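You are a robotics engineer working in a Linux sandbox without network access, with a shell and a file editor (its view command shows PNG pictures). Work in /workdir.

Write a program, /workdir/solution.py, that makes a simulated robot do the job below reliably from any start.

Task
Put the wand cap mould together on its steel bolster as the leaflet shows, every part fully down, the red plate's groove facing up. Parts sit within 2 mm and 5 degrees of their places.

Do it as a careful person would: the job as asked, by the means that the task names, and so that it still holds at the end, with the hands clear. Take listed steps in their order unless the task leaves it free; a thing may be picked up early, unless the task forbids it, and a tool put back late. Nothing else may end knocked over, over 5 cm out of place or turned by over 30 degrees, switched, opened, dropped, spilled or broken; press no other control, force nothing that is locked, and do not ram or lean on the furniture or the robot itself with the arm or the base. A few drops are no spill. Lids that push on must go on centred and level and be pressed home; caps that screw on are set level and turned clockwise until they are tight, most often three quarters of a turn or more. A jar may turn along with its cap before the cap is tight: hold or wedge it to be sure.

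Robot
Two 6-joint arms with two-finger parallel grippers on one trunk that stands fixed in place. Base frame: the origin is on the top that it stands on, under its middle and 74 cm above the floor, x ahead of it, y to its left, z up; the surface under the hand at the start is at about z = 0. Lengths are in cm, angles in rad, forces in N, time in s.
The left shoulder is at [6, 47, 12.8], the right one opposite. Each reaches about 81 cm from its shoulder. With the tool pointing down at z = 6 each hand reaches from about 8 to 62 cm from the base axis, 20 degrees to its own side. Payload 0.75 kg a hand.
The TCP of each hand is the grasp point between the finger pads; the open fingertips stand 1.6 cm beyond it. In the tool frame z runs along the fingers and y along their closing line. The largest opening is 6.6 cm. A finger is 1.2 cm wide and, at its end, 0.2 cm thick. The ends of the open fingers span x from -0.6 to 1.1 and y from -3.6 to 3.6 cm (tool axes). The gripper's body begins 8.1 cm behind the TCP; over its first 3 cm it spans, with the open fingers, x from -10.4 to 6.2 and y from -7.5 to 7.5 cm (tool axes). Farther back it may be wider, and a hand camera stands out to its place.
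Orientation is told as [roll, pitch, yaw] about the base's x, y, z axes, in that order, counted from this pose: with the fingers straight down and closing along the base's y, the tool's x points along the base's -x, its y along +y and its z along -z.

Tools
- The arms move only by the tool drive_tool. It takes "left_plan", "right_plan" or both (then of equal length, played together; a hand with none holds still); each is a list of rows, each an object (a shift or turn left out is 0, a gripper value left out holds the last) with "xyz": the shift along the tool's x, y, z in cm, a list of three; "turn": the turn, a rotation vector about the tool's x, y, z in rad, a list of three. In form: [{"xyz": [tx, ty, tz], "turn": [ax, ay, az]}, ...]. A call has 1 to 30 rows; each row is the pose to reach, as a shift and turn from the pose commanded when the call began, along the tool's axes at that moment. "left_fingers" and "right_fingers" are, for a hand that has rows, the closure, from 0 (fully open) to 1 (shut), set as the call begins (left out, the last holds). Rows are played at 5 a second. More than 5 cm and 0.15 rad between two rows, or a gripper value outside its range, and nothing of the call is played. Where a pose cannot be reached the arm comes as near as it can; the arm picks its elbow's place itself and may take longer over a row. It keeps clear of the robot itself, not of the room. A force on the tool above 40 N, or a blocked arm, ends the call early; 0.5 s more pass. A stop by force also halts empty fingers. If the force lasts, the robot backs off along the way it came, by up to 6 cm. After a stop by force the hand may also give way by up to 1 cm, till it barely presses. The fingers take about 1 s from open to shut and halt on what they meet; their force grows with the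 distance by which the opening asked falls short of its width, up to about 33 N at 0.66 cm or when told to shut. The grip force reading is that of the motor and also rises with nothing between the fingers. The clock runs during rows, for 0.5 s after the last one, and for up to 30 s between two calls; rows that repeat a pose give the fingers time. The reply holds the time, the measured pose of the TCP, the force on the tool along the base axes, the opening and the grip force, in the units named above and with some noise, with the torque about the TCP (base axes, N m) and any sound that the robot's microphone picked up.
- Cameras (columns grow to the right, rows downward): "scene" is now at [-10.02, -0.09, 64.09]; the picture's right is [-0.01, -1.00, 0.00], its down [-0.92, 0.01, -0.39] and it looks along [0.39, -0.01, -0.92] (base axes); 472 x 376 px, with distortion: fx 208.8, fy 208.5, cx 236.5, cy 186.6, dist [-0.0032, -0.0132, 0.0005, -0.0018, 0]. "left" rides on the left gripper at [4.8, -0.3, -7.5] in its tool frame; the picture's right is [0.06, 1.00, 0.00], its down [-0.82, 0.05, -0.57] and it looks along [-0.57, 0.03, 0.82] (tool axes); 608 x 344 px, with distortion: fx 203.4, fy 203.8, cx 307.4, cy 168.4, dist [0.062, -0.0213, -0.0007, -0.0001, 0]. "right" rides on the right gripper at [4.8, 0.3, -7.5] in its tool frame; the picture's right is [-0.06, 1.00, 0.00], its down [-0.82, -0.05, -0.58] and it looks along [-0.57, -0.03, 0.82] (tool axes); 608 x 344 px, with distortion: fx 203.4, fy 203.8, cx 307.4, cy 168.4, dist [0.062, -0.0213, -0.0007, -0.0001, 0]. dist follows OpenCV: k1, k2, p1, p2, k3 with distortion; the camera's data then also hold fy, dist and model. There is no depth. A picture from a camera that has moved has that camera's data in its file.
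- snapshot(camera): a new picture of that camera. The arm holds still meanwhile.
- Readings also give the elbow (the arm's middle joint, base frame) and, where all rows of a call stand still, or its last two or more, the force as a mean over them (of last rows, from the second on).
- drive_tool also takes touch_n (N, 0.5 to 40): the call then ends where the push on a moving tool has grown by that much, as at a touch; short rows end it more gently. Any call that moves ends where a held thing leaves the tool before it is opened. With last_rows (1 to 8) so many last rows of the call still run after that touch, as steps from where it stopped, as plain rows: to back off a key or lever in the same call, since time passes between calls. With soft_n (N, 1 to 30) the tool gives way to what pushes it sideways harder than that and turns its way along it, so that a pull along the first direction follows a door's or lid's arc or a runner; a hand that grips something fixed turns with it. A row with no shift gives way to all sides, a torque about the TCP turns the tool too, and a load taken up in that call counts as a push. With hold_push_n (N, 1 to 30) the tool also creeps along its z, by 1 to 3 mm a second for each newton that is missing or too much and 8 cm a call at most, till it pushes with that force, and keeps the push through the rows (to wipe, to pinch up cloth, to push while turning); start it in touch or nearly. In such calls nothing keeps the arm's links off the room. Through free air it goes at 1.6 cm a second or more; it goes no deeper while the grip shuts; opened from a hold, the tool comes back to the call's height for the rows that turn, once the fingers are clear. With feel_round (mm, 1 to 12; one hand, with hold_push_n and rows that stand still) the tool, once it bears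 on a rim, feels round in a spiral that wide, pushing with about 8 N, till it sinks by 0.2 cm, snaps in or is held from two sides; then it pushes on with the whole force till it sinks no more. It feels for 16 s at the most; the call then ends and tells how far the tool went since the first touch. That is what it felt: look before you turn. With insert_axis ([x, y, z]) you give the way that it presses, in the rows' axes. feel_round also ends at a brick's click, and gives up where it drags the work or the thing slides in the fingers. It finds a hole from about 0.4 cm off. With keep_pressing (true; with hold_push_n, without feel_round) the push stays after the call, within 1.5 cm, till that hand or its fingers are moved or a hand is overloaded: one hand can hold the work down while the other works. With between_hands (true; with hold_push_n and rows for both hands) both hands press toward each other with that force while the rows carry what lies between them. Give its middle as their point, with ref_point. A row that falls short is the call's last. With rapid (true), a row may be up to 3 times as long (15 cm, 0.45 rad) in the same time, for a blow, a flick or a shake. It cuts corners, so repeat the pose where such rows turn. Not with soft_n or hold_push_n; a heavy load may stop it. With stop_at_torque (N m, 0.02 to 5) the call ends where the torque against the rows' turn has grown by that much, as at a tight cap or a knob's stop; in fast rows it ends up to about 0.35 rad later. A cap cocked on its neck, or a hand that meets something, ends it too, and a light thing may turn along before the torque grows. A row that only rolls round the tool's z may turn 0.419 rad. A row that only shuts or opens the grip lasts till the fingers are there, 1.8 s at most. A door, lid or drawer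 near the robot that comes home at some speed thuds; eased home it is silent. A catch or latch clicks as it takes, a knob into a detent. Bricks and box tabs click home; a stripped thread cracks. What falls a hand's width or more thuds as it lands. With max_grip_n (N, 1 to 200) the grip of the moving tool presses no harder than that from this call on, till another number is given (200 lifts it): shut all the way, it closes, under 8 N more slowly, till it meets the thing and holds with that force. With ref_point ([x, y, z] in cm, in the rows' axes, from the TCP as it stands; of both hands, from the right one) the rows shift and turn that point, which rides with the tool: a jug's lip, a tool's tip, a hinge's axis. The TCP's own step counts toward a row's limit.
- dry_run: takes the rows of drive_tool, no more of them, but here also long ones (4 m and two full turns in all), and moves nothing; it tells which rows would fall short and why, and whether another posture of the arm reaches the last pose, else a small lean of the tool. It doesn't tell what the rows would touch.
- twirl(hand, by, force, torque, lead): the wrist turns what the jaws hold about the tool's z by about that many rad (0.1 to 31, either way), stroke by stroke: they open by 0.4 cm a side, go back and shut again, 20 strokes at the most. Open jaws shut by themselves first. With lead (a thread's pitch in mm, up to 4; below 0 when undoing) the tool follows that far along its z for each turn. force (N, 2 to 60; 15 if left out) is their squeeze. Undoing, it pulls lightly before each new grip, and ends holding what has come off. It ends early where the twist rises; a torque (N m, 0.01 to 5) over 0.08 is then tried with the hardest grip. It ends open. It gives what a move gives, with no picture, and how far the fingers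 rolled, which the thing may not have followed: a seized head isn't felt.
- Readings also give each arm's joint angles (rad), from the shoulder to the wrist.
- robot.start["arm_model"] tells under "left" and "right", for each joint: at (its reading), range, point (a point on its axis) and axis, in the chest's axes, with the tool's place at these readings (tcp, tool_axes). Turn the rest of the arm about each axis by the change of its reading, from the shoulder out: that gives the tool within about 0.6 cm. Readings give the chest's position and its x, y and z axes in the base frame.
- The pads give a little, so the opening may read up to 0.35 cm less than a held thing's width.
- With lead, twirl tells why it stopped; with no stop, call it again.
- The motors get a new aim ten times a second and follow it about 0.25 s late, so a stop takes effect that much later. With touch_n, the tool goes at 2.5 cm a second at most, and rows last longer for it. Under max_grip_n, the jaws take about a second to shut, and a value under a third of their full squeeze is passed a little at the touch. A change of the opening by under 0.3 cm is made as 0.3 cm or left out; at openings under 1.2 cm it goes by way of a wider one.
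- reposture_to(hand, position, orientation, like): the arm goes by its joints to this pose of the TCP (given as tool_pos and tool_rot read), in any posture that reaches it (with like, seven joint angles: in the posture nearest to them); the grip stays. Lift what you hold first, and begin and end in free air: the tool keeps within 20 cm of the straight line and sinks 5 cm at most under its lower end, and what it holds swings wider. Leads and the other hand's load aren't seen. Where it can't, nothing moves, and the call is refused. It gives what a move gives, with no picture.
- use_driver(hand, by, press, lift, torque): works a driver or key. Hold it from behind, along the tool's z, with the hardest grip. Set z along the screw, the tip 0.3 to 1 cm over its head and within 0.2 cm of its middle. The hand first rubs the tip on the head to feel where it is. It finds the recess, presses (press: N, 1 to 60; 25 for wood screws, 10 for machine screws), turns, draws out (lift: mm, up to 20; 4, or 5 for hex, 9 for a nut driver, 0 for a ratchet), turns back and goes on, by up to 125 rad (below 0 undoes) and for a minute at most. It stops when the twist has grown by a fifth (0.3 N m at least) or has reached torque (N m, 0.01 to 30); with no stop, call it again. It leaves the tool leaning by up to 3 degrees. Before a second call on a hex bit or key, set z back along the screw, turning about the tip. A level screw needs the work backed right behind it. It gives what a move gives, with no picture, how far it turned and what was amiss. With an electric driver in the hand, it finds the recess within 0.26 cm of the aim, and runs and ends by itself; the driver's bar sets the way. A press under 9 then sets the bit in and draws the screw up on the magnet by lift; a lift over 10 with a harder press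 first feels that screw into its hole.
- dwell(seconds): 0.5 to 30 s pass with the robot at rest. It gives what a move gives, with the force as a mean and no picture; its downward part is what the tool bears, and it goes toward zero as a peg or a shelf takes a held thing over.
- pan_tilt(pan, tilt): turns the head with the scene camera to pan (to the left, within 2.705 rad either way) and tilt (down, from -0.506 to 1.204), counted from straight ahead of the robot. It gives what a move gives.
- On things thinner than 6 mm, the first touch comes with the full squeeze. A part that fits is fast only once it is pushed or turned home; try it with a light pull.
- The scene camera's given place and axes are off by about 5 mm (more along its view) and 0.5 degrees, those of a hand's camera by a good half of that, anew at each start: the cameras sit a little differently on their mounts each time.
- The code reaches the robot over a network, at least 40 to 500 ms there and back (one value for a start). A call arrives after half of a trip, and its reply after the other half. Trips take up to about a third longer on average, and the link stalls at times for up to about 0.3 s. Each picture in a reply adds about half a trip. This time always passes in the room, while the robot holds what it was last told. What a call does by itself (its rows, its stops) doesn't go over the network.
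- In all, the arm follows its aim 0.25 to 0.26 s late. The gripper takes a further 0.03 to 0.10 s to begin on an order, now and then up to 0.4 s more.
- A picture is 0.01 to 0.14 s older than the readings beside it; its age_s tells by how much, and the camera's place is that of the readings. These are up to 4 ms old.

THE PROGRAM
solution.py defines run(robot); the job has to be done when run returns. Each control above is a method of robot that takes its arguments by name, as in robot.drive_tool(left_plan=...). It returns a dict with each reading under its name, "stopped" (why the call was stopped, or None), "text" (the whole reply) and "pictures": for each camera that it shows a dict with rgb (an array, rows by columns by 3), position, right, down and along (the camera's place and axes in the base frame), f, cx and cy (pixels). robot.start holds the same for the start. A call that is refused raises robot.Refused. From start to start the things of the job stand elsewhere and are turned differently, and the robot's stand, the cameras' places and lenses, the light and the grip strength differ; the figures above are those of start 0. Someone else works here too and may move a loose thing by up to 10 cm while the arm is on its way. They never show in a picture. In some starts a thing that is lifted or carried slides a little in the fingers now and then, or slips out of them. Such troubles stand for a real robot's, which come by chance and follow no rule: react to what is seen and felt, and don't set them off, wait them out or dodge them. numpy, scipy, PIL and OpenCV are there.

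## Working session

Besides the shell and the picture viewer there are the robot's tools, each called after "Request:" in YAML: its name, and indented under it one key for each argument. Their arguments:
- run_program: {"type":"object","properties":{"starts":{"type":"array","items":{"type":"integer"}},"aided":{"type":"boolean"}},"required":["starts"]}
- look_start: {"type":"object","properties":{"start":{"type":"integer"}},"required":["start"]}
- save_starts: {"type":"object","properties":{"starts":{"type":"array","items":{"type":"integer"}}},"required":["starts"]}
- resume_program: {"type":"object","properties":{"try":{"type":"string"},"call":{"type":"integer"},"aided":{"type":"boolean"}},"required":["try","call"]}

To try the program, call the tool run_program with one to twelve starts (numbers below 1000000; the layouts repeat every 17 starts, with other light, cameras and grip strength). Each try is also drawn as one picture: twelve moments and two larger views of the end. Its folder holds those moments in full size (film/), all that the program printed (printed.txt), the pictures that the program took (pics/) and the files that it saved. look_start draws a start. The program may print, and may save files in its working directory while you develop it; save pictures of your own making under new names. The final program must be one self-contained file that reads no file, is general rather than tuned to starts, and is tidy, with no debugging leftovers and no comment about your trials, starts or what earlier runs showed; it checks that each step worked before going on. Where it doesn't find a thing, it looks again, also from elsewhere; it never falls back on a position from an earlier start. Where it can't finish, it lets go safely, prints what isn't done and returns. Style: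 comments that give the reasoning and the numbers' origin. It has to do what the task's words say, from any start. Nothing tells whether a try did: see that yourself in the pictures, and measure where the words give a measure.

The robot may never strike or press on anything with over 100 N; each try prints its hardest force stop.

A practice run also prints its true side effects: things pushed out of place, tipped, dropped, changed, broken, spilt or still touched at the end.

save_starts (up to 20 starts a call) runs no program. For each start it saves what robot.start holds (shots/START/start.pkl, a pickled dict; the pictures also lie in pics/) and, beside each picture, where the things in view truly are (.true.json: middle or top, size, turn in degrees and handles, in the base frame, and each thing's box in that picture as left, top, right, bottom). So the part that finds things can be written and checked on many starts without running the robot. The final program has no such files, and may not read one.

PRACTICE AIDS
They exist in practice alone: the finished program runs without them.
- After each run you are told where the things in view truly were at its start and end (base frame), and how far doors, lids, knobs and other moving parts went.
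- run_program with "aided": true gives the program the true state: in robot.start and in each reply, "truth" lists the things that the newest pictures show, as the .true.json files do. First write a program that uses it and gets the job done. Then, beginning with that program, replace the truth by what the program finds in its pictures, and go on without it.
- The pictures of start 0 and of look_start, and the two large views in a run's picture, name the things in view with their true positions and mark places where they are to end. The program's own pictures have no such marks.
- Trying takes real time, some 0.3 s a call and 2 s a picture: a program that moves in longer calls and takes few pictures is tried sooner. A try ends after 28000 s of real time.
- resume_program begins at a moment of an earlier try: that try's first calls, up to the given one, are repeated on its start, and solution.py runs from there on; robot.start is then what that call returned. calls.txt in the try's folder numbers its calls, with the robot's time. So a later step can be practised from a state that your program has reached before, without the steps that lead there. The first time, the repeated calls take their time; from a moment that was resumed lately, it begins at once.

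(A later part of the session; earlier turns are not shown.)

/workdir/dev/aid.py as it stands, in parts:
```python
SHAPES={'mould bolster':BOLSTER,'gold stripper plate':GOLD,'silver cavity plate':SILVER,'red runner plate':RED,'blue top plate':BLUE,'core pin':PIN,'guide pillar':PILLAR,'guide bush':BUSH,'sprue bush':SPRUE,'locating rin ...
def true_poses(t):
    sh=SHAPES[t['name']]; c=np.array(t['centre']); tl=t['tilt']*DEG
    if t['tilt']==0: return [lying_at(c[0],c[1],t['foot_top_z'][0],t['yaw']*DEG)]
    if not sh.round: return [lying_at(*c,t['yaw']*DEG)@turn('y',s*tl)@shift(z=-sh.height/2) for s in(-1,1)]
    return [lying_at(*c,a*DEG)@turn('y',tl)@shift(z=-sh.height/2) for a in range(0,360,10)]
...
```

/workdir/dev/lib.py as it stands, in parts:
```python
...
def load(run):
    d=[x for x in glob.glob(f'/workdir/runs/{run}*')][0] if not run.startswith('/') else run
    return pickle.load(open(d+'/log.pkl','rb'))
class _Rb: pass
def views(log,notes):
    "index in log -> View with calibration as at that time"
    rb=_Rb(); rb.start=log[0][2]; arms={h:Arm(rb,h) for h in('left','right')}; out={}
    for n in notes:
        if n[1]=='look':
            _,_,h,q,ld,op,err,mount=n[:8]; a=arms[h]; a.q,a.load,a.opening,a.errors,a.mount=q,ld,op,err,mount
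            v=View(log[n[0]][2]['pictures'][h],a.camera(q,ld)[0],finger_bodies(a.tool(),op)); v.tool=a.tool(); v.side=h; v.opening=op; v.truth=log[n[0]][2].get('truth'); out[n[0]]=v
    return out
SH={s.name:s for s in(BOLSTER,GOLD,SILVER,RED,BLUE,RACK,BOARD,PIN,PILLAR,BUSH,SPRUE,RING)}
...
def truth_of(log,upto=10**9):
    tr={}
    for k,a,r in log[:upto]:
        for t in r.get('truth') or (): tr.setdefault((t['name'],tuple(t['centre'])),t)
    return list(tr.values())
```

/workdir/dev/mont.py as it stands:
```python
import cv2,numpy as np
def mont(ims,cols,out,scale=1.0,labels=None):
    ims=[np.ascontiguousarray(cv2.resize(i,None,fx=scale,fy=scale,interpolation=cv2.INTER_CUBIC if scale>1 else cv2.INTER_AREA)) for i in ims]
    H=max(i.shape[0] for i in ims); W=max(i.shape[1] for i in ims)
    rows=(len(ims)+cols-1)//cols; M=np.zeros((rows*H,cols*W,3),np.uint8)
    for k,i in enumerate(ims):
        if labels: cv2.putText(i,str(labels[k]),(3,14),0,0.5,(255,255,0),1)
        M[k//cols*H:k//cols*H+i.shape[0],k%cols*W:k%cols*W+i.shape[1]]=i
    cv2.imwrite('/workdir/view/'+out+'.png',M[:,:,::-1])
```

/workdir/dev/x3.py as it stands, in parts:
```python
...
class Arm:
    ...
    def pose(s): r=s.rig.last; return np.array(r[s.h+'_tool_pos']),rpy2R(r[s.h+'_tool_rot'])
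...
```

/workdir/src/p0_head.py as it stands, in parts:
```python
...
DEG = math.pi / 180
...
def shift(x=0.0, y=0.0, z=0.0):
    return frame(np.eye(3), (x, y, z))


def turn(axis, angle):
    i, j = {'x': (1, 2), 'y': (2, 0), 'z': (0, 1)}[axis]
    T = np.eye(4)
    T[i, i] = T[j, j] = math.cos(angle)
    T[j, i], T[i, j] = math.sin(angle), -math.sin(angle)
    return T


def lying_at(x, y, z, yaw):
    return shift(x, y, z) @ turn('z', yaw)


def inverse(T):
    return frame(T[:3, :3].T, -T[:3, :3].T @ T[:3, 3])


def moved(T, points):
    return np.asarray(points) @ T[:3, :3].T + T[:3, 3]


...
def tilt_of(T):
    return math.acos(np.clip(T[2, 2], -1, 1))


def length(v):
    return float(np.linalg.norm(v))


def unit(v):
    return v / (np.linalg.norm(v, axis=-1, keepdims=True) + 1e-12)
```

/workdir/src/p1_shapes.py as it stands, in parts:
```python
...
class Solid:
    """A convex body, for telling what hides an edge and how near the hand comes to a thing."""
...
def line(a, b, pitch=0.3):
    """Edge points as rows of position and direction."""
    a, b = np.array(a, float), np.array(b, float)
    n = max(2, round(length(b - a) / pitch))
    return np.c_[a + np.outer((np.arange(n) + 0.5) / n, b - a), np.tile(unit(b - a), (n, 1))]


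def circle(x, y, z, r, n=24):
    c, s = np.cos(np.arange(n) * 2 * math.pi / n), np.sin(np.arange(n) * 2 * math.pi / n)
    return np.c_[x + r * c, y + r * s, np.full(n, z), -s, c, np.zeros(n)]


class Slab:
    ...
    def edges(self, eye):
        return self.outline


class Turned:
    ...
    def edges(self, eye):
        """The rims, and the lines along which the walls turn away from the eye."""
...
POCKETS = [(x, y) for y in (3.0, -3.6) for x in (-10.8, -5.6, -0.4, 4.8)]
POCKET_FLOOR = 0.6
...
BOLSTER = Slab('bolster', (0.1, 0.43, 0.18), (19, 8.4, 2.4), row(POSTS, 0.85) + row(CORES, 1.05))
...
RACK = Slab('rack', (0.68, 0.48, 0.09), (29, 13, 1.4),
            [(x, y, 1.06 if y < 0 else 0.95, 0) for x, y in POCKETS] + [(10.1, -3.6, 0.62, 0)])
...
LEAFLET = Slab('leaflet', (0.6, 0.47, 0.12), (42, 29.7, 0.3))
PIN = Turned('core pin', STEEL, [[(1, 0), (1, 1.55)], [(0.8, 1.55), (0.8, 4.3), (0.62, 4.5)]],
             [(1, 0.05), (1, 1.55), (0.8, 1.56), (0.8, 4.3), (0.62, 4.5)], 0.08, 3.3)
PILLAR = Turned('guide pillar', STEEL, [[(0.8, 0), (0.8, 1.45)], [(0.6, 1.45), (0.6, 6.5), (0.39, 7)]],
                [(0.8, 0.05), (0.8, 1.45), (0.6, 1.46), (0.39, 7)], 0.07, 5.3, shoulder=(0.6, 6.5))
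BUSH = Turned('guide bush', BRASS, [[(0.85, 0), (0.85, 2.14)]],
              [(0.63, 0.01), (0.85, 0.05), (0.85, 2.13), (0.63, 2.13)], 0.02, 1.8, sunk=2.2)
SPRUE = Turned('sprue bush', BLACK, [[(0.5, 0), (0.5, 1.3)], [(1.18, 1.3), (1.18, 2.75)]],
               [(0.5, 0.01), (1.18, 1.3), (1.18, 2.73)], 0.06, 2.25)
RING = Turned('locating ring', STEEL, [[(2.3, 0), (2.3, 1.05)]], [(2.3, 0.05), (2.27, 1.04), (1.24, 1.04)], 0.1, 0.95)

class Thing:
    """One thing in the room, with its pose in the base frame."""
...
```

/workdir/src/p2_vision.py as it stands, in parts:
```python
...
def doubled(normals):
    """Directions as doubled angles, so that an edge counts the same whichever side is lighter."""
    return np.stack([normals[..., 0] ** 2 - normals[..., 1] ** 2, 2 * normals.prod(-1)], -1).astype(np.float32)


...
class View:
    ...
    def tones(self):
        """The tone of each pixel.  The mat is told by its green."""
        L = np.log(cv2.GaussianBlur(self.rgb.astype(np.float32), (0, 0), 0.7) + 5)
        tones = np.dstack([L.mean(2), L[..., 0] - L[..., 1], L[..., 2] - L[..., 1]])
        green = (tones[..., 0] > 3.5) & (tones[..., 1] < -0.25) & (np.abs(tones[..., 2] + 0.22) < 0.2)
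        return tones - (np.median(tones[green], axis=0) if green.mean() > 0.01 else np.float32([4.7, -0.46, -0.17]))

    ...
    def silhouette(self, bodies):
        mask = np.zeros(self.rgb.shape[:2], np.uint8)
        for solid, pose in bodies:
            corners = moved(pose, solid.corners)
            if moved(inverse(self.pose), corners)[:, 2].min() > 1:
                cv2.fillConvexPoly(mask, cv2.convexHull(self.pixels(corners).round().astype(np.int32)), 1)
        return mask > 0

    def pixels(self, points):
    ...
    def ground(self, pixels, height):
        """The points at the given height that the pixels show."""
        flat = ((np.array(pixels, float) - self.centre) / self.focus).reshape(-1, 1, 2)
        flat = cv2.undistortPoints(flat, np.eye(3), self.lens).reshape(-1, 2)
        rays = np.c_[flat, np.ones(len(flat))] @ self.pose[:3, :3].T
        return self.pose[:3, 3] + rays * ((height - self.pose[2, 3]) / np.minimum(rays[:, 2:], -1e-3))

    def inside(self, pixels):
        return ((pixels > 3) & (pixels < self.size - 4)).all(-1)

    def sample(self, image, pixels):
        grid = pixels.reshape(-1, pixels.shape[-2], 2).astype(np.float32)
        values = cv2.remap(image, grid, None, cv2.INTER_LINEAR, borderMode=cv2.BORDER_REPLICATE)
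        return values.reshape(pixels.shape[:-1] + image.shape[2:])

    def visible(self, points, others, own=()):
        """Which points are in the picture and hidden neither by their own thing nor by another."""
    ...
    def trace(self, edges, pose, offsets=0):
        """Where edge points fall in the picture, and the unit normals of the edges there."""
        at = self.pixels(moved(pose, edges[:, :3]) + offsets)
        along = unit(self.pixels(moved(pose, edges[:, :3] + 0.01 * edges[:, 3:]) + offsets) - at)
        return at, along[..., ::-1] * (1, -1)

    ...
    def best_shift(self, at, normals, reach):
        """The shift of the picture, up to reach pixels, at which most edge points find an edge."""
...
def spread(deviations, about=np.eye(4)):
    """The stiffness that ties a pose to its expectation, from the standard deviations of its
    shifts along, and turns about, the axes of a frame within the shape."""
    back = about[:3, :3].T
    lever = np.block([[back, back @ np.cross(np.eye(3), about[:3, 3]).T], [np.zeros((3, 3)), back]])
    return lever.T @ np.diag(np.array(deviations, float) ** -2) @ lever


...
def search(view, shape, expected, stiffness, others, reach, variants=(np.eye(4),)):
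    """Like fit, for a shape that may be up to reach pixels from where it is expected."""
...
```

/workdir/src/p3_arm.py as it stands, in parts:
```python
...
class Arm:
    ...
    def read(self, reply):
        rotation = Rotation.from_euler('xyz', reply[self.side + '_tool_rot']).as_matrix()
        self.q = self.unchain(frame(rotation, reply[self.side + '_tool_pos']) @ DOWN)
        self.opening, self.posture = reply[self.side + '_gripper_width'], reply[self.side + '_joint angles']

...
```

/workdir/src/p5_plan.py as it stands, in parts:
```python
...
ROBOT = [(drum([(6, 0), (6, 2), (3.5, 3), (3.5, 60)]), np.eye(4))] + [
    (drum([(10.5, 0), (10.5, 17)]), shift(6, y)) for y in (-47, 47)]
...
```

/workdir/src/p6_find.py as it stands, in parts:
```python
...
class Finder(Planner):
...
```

View /workdir/view/a.png

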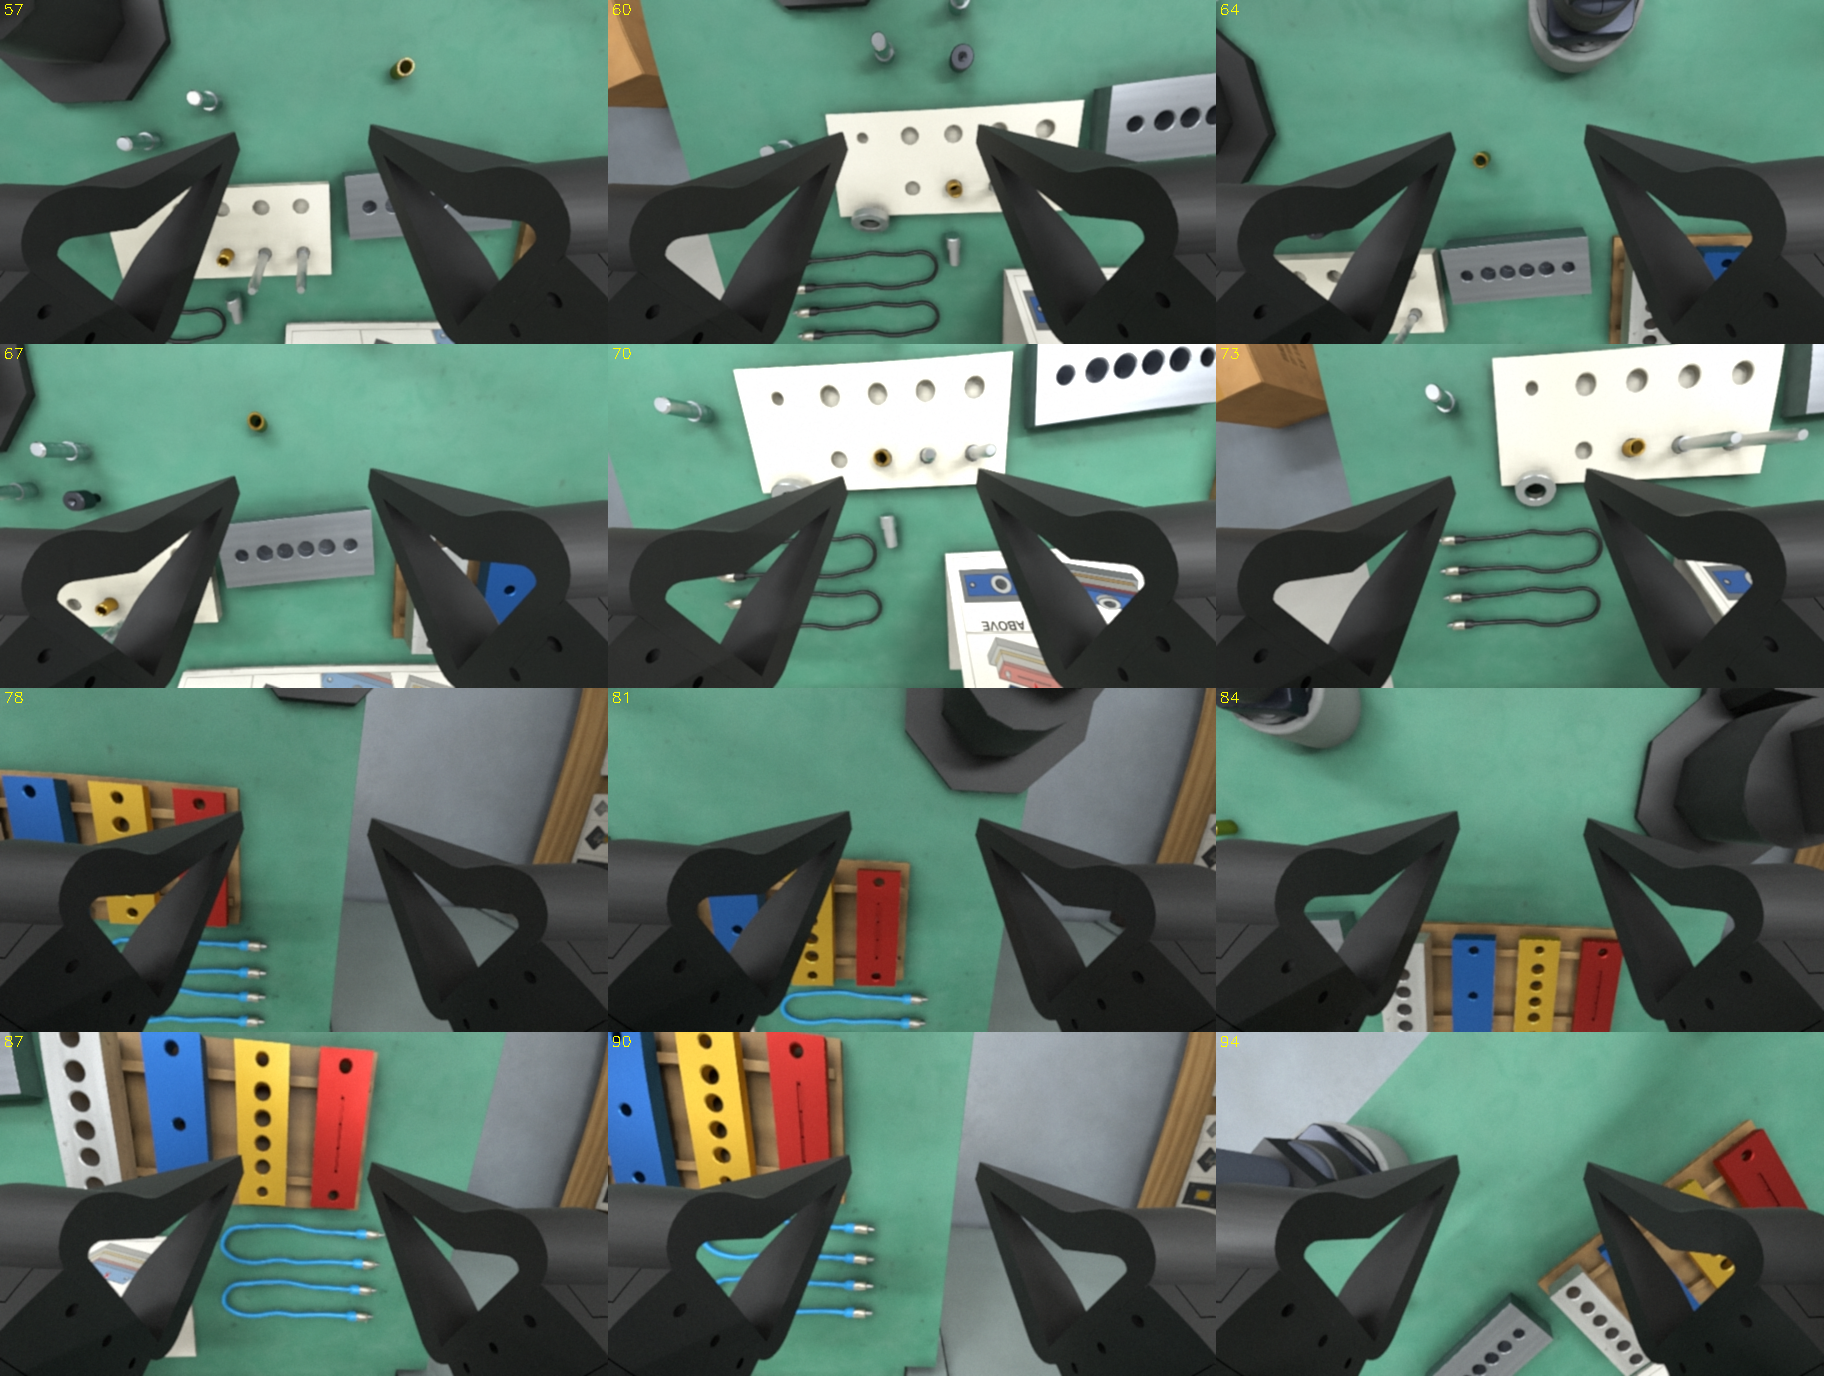

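```bash
cd /workdir && python - <<'E'
import glob,json
for k in range(17):
    s={}
    for f in glob.glob(f'/workdir/shots/{k}/pics/*.true.json'):
        for t in json.load(open(f))['things']: s[(t['name'],tuple(t['centre']))]=t
    print(k,[(t['name'][:6],t['tilt']) for t in s.values() if t.get('tilt') and 'plug' not in t['name']], sorted(set(t['name'] for t in s.values() if not any(w in t['name'] for w in('plate','pin','pillar','bush','ring','rack','bolster','leaflet','hose')))))
E
cat > dev/ds.py <<'E'
# offline datasets: views of a survey with the true things in the calibrated frame
exec(open('/workdir/dev/lib.py').read())
exec(open('/workdir/dev/aid.py').read().split('def aided_survey')[0])
def dataset(run):
    log,notes=load(run); V=views(log,notes); D=[n[2] for n in notes if n[1]=='gauge'][0]; g=[n[0] for n in notes if n[1]=='gauge'][0]
    rb=_Rb(); rb.start=log[0][2]; rb.Refused=Exception; F=Finder(rb); parts=[]
    for t in truth_of(log,g+1):
        if t['name'] in SHAPES:
            sh=SHAPES[t['name']]
            if sh.round: parts.append((sh,moved(D,t['centre']),t['tilt']))
            else:
                P=D@true_poses(t)[0]
                if t['tilt']: P=[n[4] for n in notes if n[1]=='fit' and n[2]=='tilted' and n[3]==sh.name][0]
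                F.things.append(Thing(sh,P))
        if t['name']=='mould leaflet': F.screens=[(Solid([(x,y,z) for x in(-21,21) for y,z in((-9.6,0),(9.6,0),(9.6,26.5),(2,26.5))]),lying_at(*t['centre'][:2],0,t['yaw']*DEG))]
    F.bolster=[t for t in F.things if t.shape is BOLSTER][0]
    s=[n[0] for n in notes if n[1]=='sweep'][0]
    return F,{k:v for k,v in V.items() if s<k<=g},parts,V
E
cat > dev/an16.py <<'E'
exec(open('/workdir/dev/ds.py').read())
F,V,parts,_=dataset(sys.argv[1]); ims=[]
def seeds(view,F):
    bodies=F.bodies()
    blank=cv2.dilate(view.silhouette(view.fingers).astype(np.uint8),np.ones((9,9),np.uint8))
    for thing in F.things:
        e=view.edges(thing.shape,thing.pose,F.bodies(thing))
        for x,y in view.pixels(moved(thing.pose,e[:,:3])).round().astype(int): cv2.circle(blank,(x,y),2,1,-1)
    f=view.directions*(1-blank)[...,None]
    c=cv2.GaussianBlur(np.linalg.norm(f,axis=2),(0,0),6)-np.linalg.norm(cv2.GaussianBlur(f,(0,0),6),axis=2)
    ys,xs=np.nonzero((c==cv2.dilate(c,np.ones((13,13),np.uint8)))&(c>0.06))
    px=np.c_[xs,ys]; P=view.ground(px,1.5)
    ok=(np.linalg.norm(P-view.pose[:3,3],axis=1)<36)&(P[:,0]>-5)&(np.abs(P[:,1])<59)
    if ok.any(): ok[ok]=view.visible(P[ok],F.screens+ROBOT)
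    return px[ok],c
for k,v in list(V.items())[int(sys.argv[2]):][:12]:
    px,c=seeds(v,F); im=v.rgb.copy()
    for x,y in px: cv2.circle(im,(x,y),3,(255,0,0),-1); cv2.putText(im,'%d'%(c[y,x]*100),(x+4,y),0,0.35,(255,0,255),1)
    ims.append(im)
mont(ims,3,'a',1)
E
OMP_NUM_THREADS=1 python dev/an16.py 016_start28 0
```

```text
0 [] []
1 [] []
2 [] []
3 [] []
4 [] []
5 [('locati', 19)] []
6 [('locati', 12)] []
7 [('locati', 10)] []
8 [('locati', 33)] []
9 [('silver', 6), ('locati', 25)] []
10 [] []
11 [('core p', 95), ('locati', 34)] []
12 [('silver', 6), ('core p', 95)] []
13 [] []
14 [('locati', 11)] []
15 [('silver', 7)] []
16 [('core p', 95)] []
```

View /workdir/view/a.png

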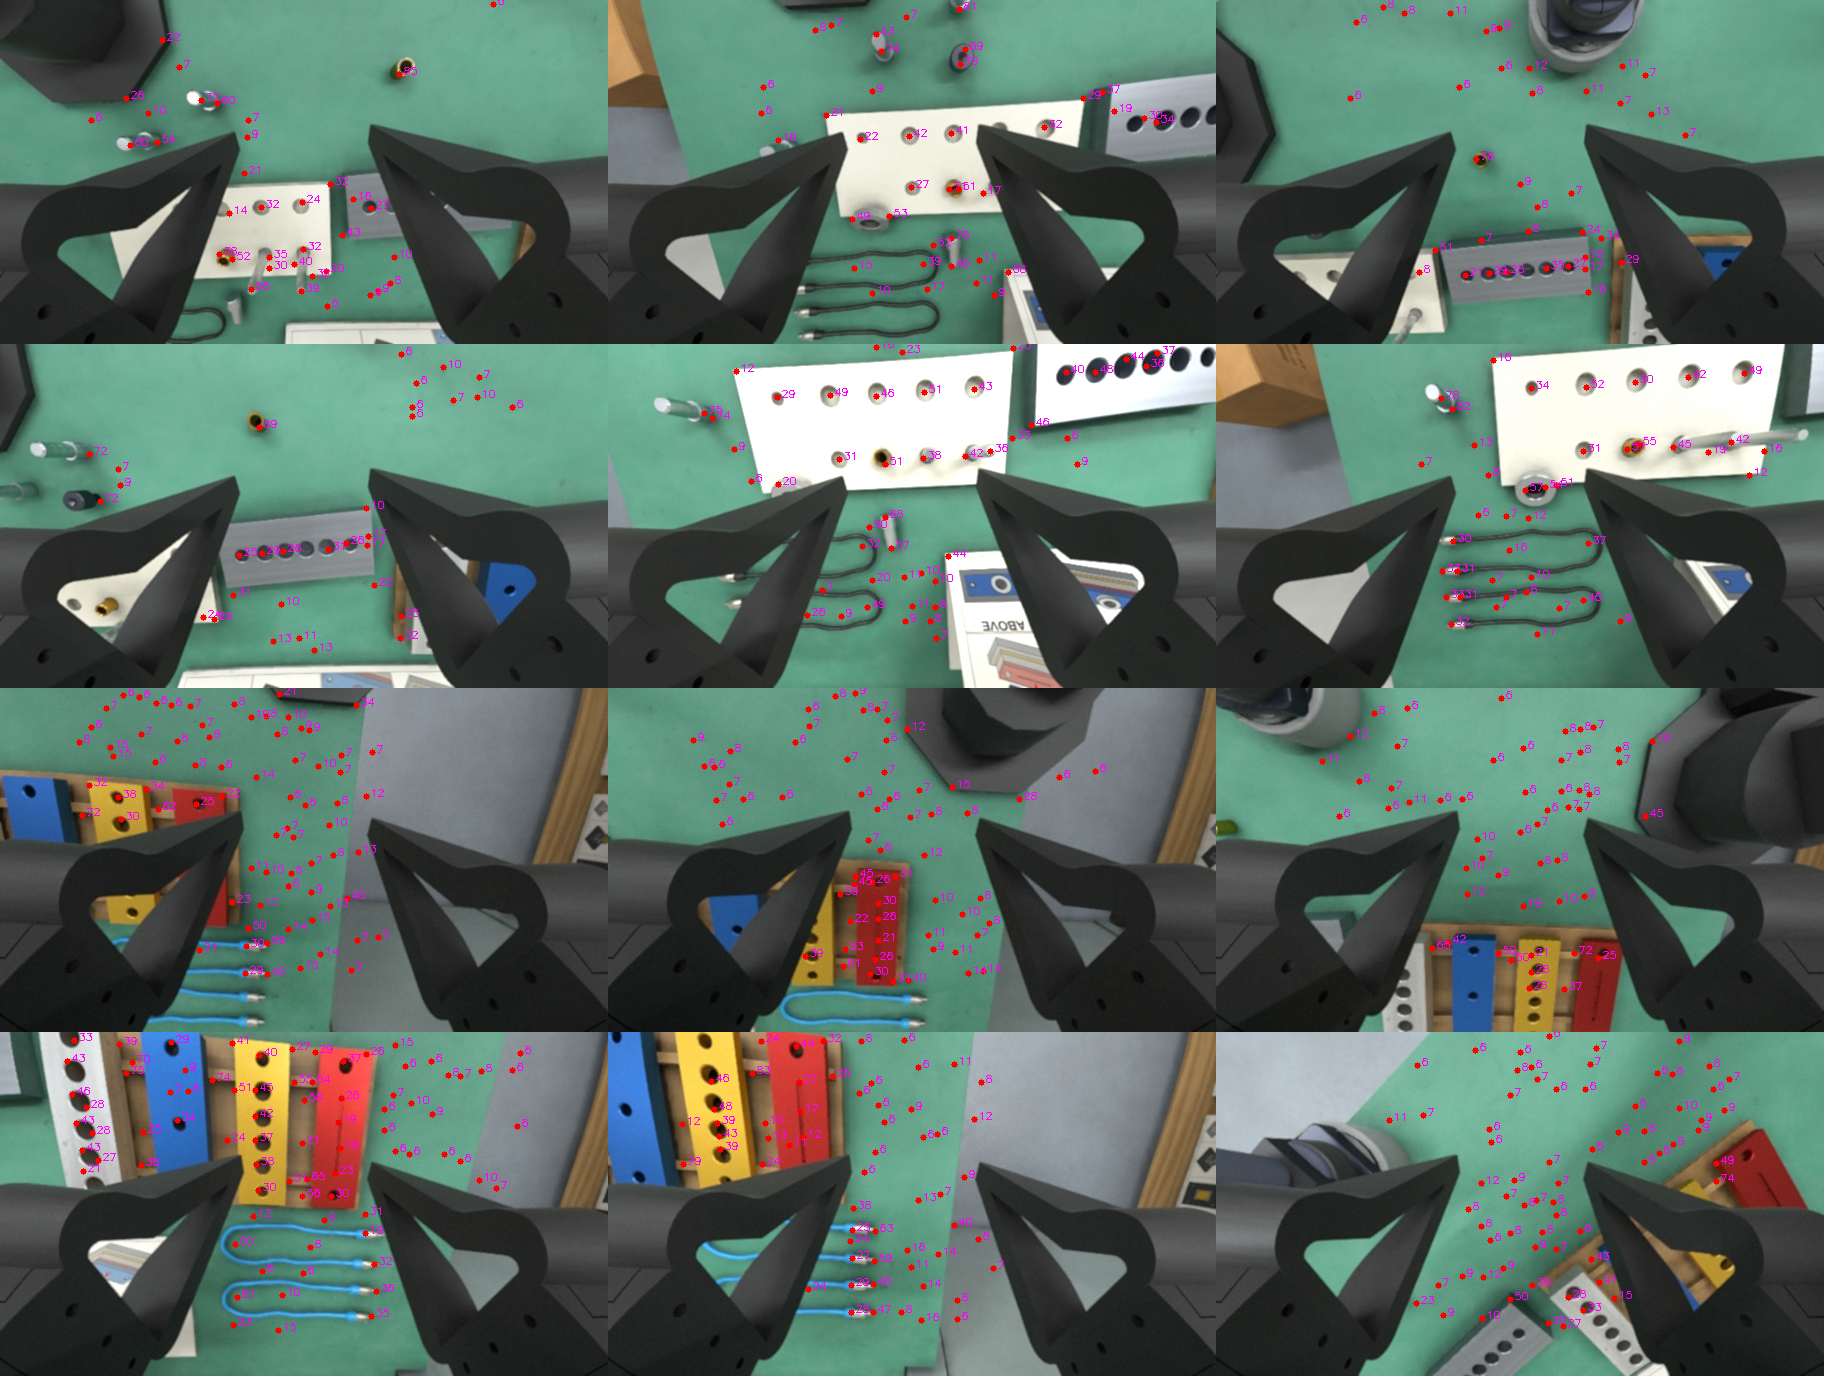

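```bash
cd /workdir && cat > dev/an17.py <<'E'
exec(open('/workdir/dev/ds.py').read())
RESTS={PIN:[(0,1),(94.5,20)],PILLAR:[(0,1),(92.3,30)],BUSH:[(0,1),(90,16)],SPRUE:[(0,1),(180,1),(90,16)],RING:[(0,1),(16,6),(32,10)]}
def rests(shape):
    for tilt,n in RESTS[shape]:
        P=turn('y',tilt*DEG)@shift(z=-shape.height/2)
        low=min(moved(P,s.corners)[:,2].min() for s in shape.solids)
        for k in range(n): yield lying_at(0,0,-low,2*math.pi*k/n)@P
RP={s:list(rests(s)) for s in RESTS}
def floor(F,p,shape,upright):
    best=0.0
    for t in F.things:
        if not t.shape.round:
            x,y,_=moved(inverse(t.pose),p)
            if abs(x)<t.shape.size[0]/2 and abs(y)<t.shape.size[1]/2:
                z=t.pose[2,3]+t.shape.height
                if t.shape is RACK and upright and shape.radius<1.1 and any(math.hypot(x-u,y-v)<1.8 for u,v in POCKETS): z=POCKET_FLOOR
                best=max(best,z)
    return best
def seeds(view,F):
    blank=cv2.dilate(view.silhouette(view.fingers).astype(np.uint8),np.ones((9,9),np.uint8))
    f=view.directions*(1-blank)[...,None]
    c=cv2.GaussianBlur(np.linalg.norm(f,axis=2),(0,0),6)-np.linalg.norm(cv2.GaussianBlur(f,(0,0),6),axis=2)
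    ys,xs=np.nonzero((c==cv2.dilate(c,np.ones((17,17),np.uint8)))&(c>0.35))
    px=np.c_[xs,ys]; P=view.ground(px,1.5)
    ok=(np.linalg.norm(P-view.pose[:3,3],axis=1)<36)&(P[:,0]>-5)&(np.abs(P[:,1])<59)
    if ok.any(): ok[ok]=view.visible(P[ok],F.screens+ROBOT)
    return px[ok]
def agree(view,shape,pose,others):
    e=view.edges(shape,pose,others)
    if len(e)<8: return np.zeros(0)
    at,n=view.trace(e,pose); return (view.sample(view.directions,at[None])[0]*doubled(n)).sum(1)
def toneshare(view,shape,pose):
    m=view.silhouette([(s,pose) for s in shape.solids])&~view.silhouette(view.fingers)
    return view.tones[m]
if __name__=='__main__':
  rows=[]
  for run in sys.argv[1:]:
    F,V,parts,_=dataset(run); t0=time.process_time(); ns=0
    for k,v in V.items():
        for px in seeds(v,F):
            ns+=1; res=[]
            for sh in RP:
                groups={}
                for R in RP[sh]:
                    h=moved(R,(0,0,sh.height/2))[2]; up=R[2,2]>0.99
                    p=v.ground(px,1.4+h)[0]; z=floor(F,p,sh,up); p=v.ground(px,z+h)[0]
                    P=shift(p[0],p[1],z)@R; e=v.edges(sh,P,[])
                    if len(e)<20: continue
                    at,n=v.trace(e,P); sc,off=v.best_shift(at,n,14)
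                    g=round(tilt_of(R)/DEG)
                    if g not in groups or sc>groups[g][0]: groups[g]=(sc,R,off,h,up)
                for g,(sc,R,off,h,up) in groups.items():
                    if sc<0.2: continue
                    p=v.ground(px+off,1.4+h)[0]; z=floor(F,p,sh,up); p=v.ground(px+off,z+h)[0]; P=shift(p[0],p[1],z)@R
                    about=inverse(P)@shift(*p)
                    tl=0.1 if sh is RING and not up else 0.005
                    f=search(v,sh,P,spread([1,1,0.1,tl,tl,0.01 if up else 0.2],about),[],3)
                    a=agree(v,sh,f.pose,[]); c=moved(f.pose,(0,0,sh.height/2))
                    if len(a)<20: continue
                    true=any(s is sh and length(c-cc)<0.8 and abs(tilt_of(f.pose)/DEG-t)<10 for s,cc,t in parts)
                    near=min((length(c-cc),s.name) for s,cc,t in parts)
                    res.append(dict(run=run,k=k,px=px,name=sh.name,g=g,sc=sc,sup=f.support,a=a,pose=f.pose,true=true,near=near,c=c,tones=toneshare(v,sh,f.pose),dist=length(c-v.pose[:3,3])))
            rows.append(res)
    print(run,ns,'seeds',time.process_time()-t0,flush=True)
  pickle.dump(rows,open('/tmp/rows_%s.pkl'%sys.argv[1],'wb'))
E
export OMP_NUM_THREADS=1; (python dev/an17.py 016_start28 016_start22 016_start24 & python dev/an17.py 016_start26 016_start29 016_start30; wait)
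```

```text
016_start28 313 seeds 131.614773495
016_start26 324 seeds 134.613467512
016_start22 320 seeds 129.522897564
016_start29 382 seeds 158.10082880000002
016_start24 320 seeds 115.125931439
016_start30 401 seeds 141.30567220400002
```

```bash
cd /workdir && cat > dev/an18.py <<'E'
exec(open('/workdir/dev/lib.py').read())
import matplotlib; matplotlib.use('Agg'); import matplotlib.pyplot as plt
rows=sum((pickle.load(open(f,'rb')) for f in glob.glob('/tmp/rows_*.pkl')),[])
R=[r for res in rows for r in res]
def share(r,tone,sc):
    t=r['tones']; return np.exp(-0.5*(((t-tone)/sc)**2).sum(1)).mean() if len(t) else 0
fig,ax=plt.subplots(3,5,figsize=(20,12))
for j,name in enumerate(['core pin','guide pillar','guide bush','sprue bush','locating ring']):
    for cls,col in((0,'k'),(1,'b'),(2,'r')):
        S=[r for r in R if r['name']==name and (2 if r['true'] else 1 if r['near'][0]<3 else 0)==cls]
        ax[0,j].scatter([len(r['a']) for r in S],[r['a'].mean() for r in S],s=6,c=col); ax[0,j].set_title(name)
        S=[r for r in S if r['a'].mean()>0.4 and len(r['tones'])]
        ax[1,j].scatter([np.median(r['tones'][:,1]) for r in S],[np.median(r['tones'][:,2]) for r in S],s=6,c=col)
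        ax[2,j].scatter([np.percentile(r['tones'][:,0],50) for r in S],[r['sup'] for r in S],s=6,c=col)
plt.tight_layout(); plt.savefig('/workdir/view/a.png',dpi=80)
E
OMP_NUM_THREADS=1 python dev/an18.py
```

```text
Traceback (most recent call last):
  File "/workdir/dev/an18.py", line 2, in <module>
    import matplotlib; matplotlib.use('Agg'); import matplotlib.pyplot as plt
    ^^^^^^^^^^^^^^^^^
ModuleNotFoundError: No module named 'matplotlib'
```

View /workdir/view/a.png

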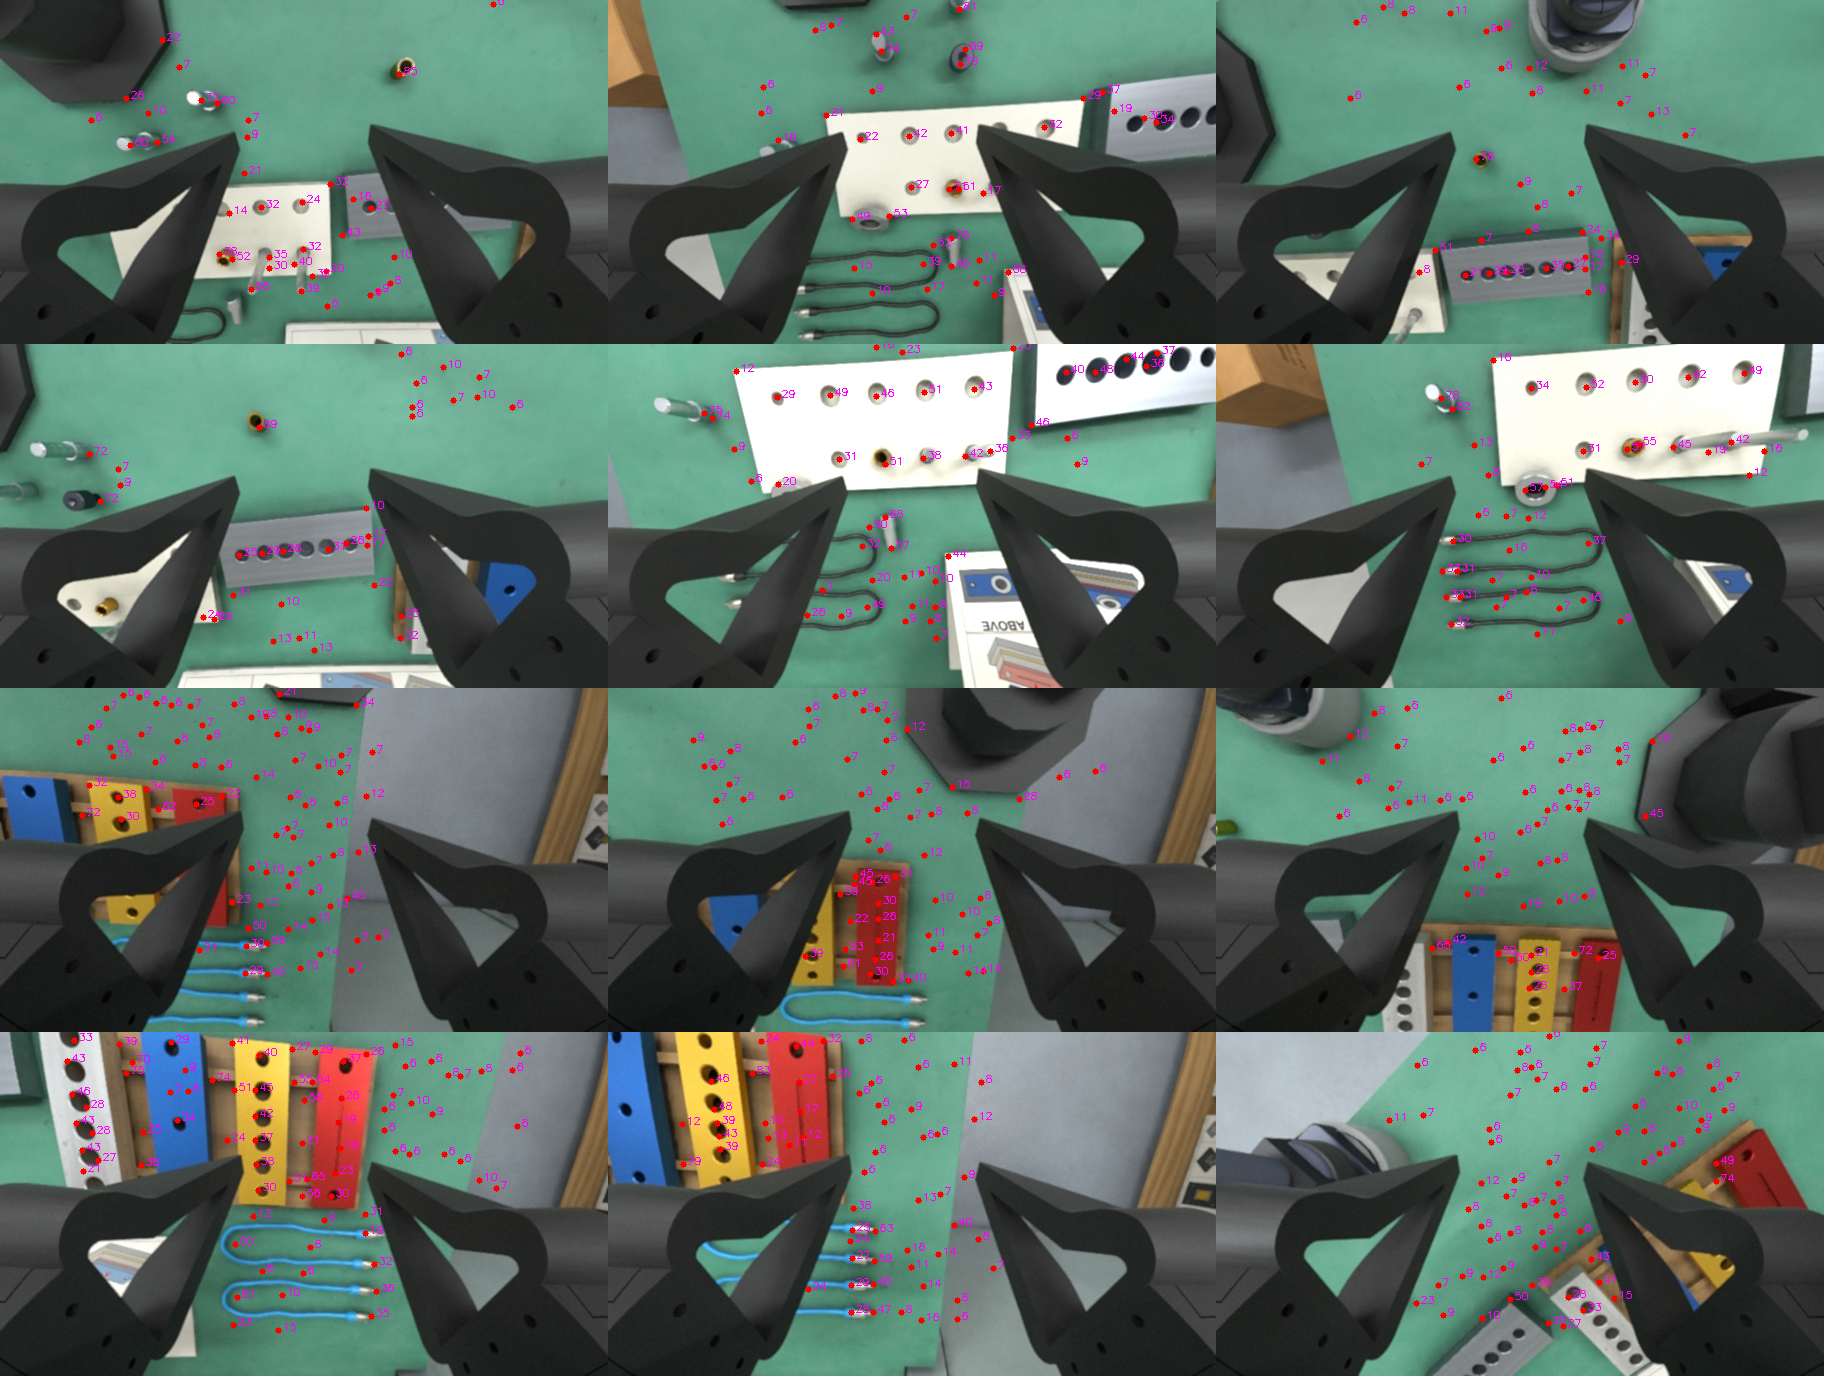

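```bash
cd /workdir && cat >> dev/lib.py <<'E'
def scatter(sets,xr,yr,title,W=360,H=300):
    im=np.full((H,W,3),255,np.uint8)
    for t in np.linspace(0,1,6):
        cv2.line(im,(int(t*(W-1)),0),(int(t*(W-1)),H),(225,225,225)); cv2.line(im,(0,int((1-t)*(H-1))),(W,int((1-t)*(H-1))),(225,225,225))
        cv2.putText(im,'%.2g'%(xr[0]+t*(xr[1]-xr[0])),(int(t*(W-30)),H-3),0,0.33,(0,120,0)); cv2.putText(im,'%.2g'%(yr[0]+t*(yr[1]-yr[0])),(0,int((1-t)*(H-22))+10),0,0.33,(0,120,0))
    for xs,ys,col in sets:
        for x,y in zip(xs,ys): cv2.circle(im,(int((x-xr[0])/(xr[1]-xr[0])*W),int((1-(y-yr[0])/(yr[1]-yr[0]))*H)),2,col,-1)
    cv2.putText(im,title,(60,12),0,0.45,(0,0,0)); cv2.rectangle(im,(0,0),(W-1,H-1),(0,0,0)); return im
E
cat > dev/an18.py <<'E'
exec(open('/workdir/dev/lib.py').read())
rows=sum((pickle.load(open(f,'rb')) for f in glob.glob('/tmp/rows_*.pkl')),[])
R=[r for res in rows for r in res if len(r['tones'])]
ims=[]
N=['core pin','guide pillar','guide bush','sprue bush','locating ring']
def sets(name,fx,fy,cond=lambda r:True):
    out=[]
    for cls,col in((0,(0,0,0)),(1,(0,120,255)),(2,(255,0,0))):
        S=[r for r in R if r['name']==name and (2 if r['true'] else 1 if r['near'][0]<3 else 0)==cls and cond(r)]
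        out.append(([fx(r) for r in S],[fy(r) for r in S],col))
    return out
good=lambda r:r['a'].mean()>0.45
for n in N: ims.append(scatter(sets(n,lambda r:len(r['a']),lambda r:r['a'].mean()),(0,150),(0,1),n+' count/agree'))
for n in N: ims.append(scatter(sets(n,lambda r:np.median(r['tones'][:,1]),lambda r:np.median(r['tones'][:,2]),good),(-0.5,1.5),(-1,1),'rg/bg'))
for n in N: ims.append(scatter(sets(n,lambda r:np.median(r['tones'][:,0]),lambda r:r['sup'],good),(-2,1),(0,1),'bright/support'))
mont(ims,5,'a')
E
OMP_NUM_THREADS=1 python dev/an18.py
```

```text
(no output)
```

View /workdir/view/a.png

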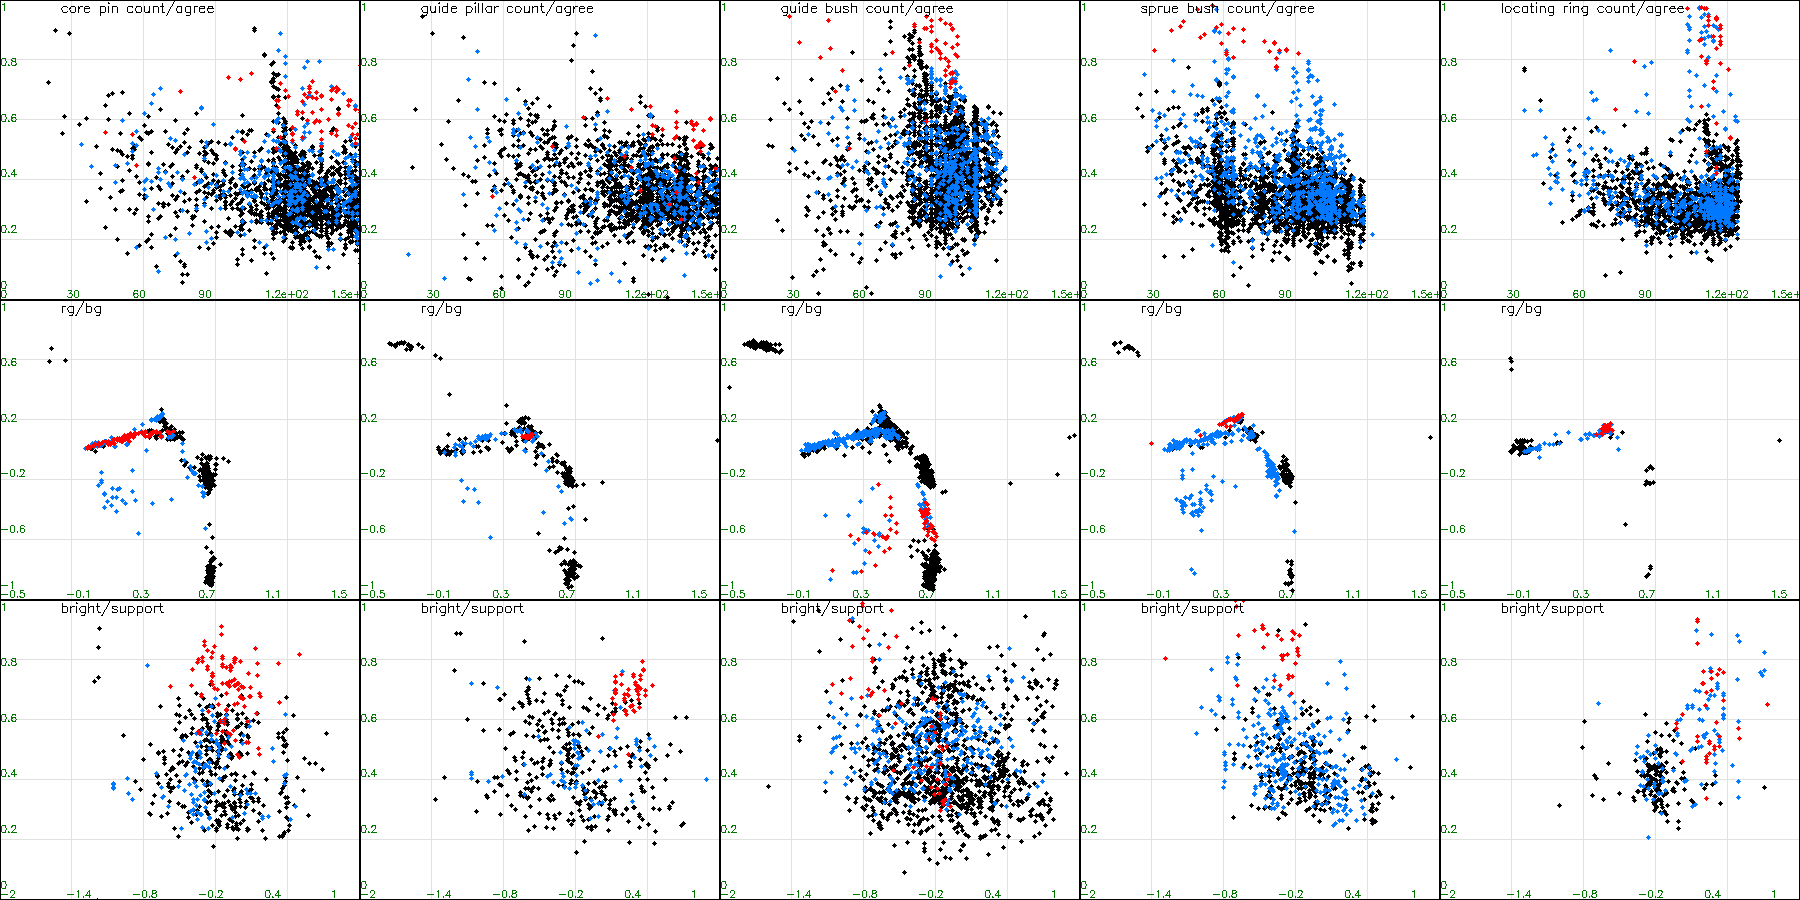

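```bash
cd /workdir && cat > dev/an19.py <<'E'
exec(open('/workdir/dev/ds.py').read())
rows=pickle.load(open(sys.argv[1],'rb')); DS={}; out=[]
for res in rows:
    for r in res:
        if r['a'].mean()<0.35 or not len(r['tones']): continue
        if r['run'] not in DS: DS={r['run']:dataset(r['run'])}
        F,V,parts,_=DS[r['run']]; sh=SH[r['name']]; ev=[]
        for k,v in V.items():
            d=length(r['c']-v.pose[:3,3])
            if d<38 and v.inside(v.pixels(r['c'])):
                e=v.edges(sh,r['pose'],F.screens+ROBOT)
                if len(e)>25:
                    at,n=v.trace(e,r['pose']); sc,off=v.best_shift(at,n,4)
                    a=(v.sample(v.directions,(at+off)[None])[0]*doubled(n)).sum(1).mean()
                    ev.append((k,d,len(e),sc*(len(e)+20)/len(e),a,*off,*unit(r['c']-v.pose[:3,3])))
        r['ev']=np.array(ev); out.append(r)
pickle.dump(out,open(sys.argv[1].replace('rows','ev'),'wb'))
E
export OMP_NUM_THREADS=1; time (for f in /tmp/rows_*.pkl; do python dev/an19.py $f & done; wait)
cat > dev/an20.py <<'E'
exec(open('/workdir/dev/lib.py').read())
R=[r for f in glob.glob('/tmp/ev_*.pkl') for r in pickle.load(open(f,'rb')) if len(r['ev'])]
ims=[]
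N=['core pin','guide pillar','guide bush','sprue bush','locating ring']
def sets(name,fx,fy,cond=lambda r:True):
    out=[]
    for cls,col in((0,(0,0,0)),(1,(0,120,255)),(2,(255,0,0))):
        S=[r for r in R if r['name']==name and (2 if r['true'] else 1 if r['near'][0]<3 else 0)==cls and cond(r)]
        out.append(([fx(r) for r in S],[fy(r) for r in S],col))
    return out
w=lambda r:r['ev'][:,2]
for n in N: ims.append(scatter(sets(n,lambda r:w(r).sum(),lambda r:(r['ev'][:,3]*w(r)).sum()/w(r).sum()),(0,1500),(0,1),n+' soft'))
for n in N: ims.append(scatter(sets(n,lambda r:w(r).sum(),lambda r:(r['ev'][:,4]*w(r)).sum()/w(r).sum()),(0,1500),(0,1),n+' sharp'))
for n in N: ims.append(scatter(sets(n,lambda r:r['ev'][:,5].std()+np.random.randn()*.05,lambda r:np.abs(r['ev'][:,5:7]).max()+np.random.randn()*.1),(0,5),(0,5),n+' off'))
mont(ims,5,'a')
E
python dev/an20.py
```

```text
real	0m51.674s
user	1m27.791s
sys	0m1.025s
```

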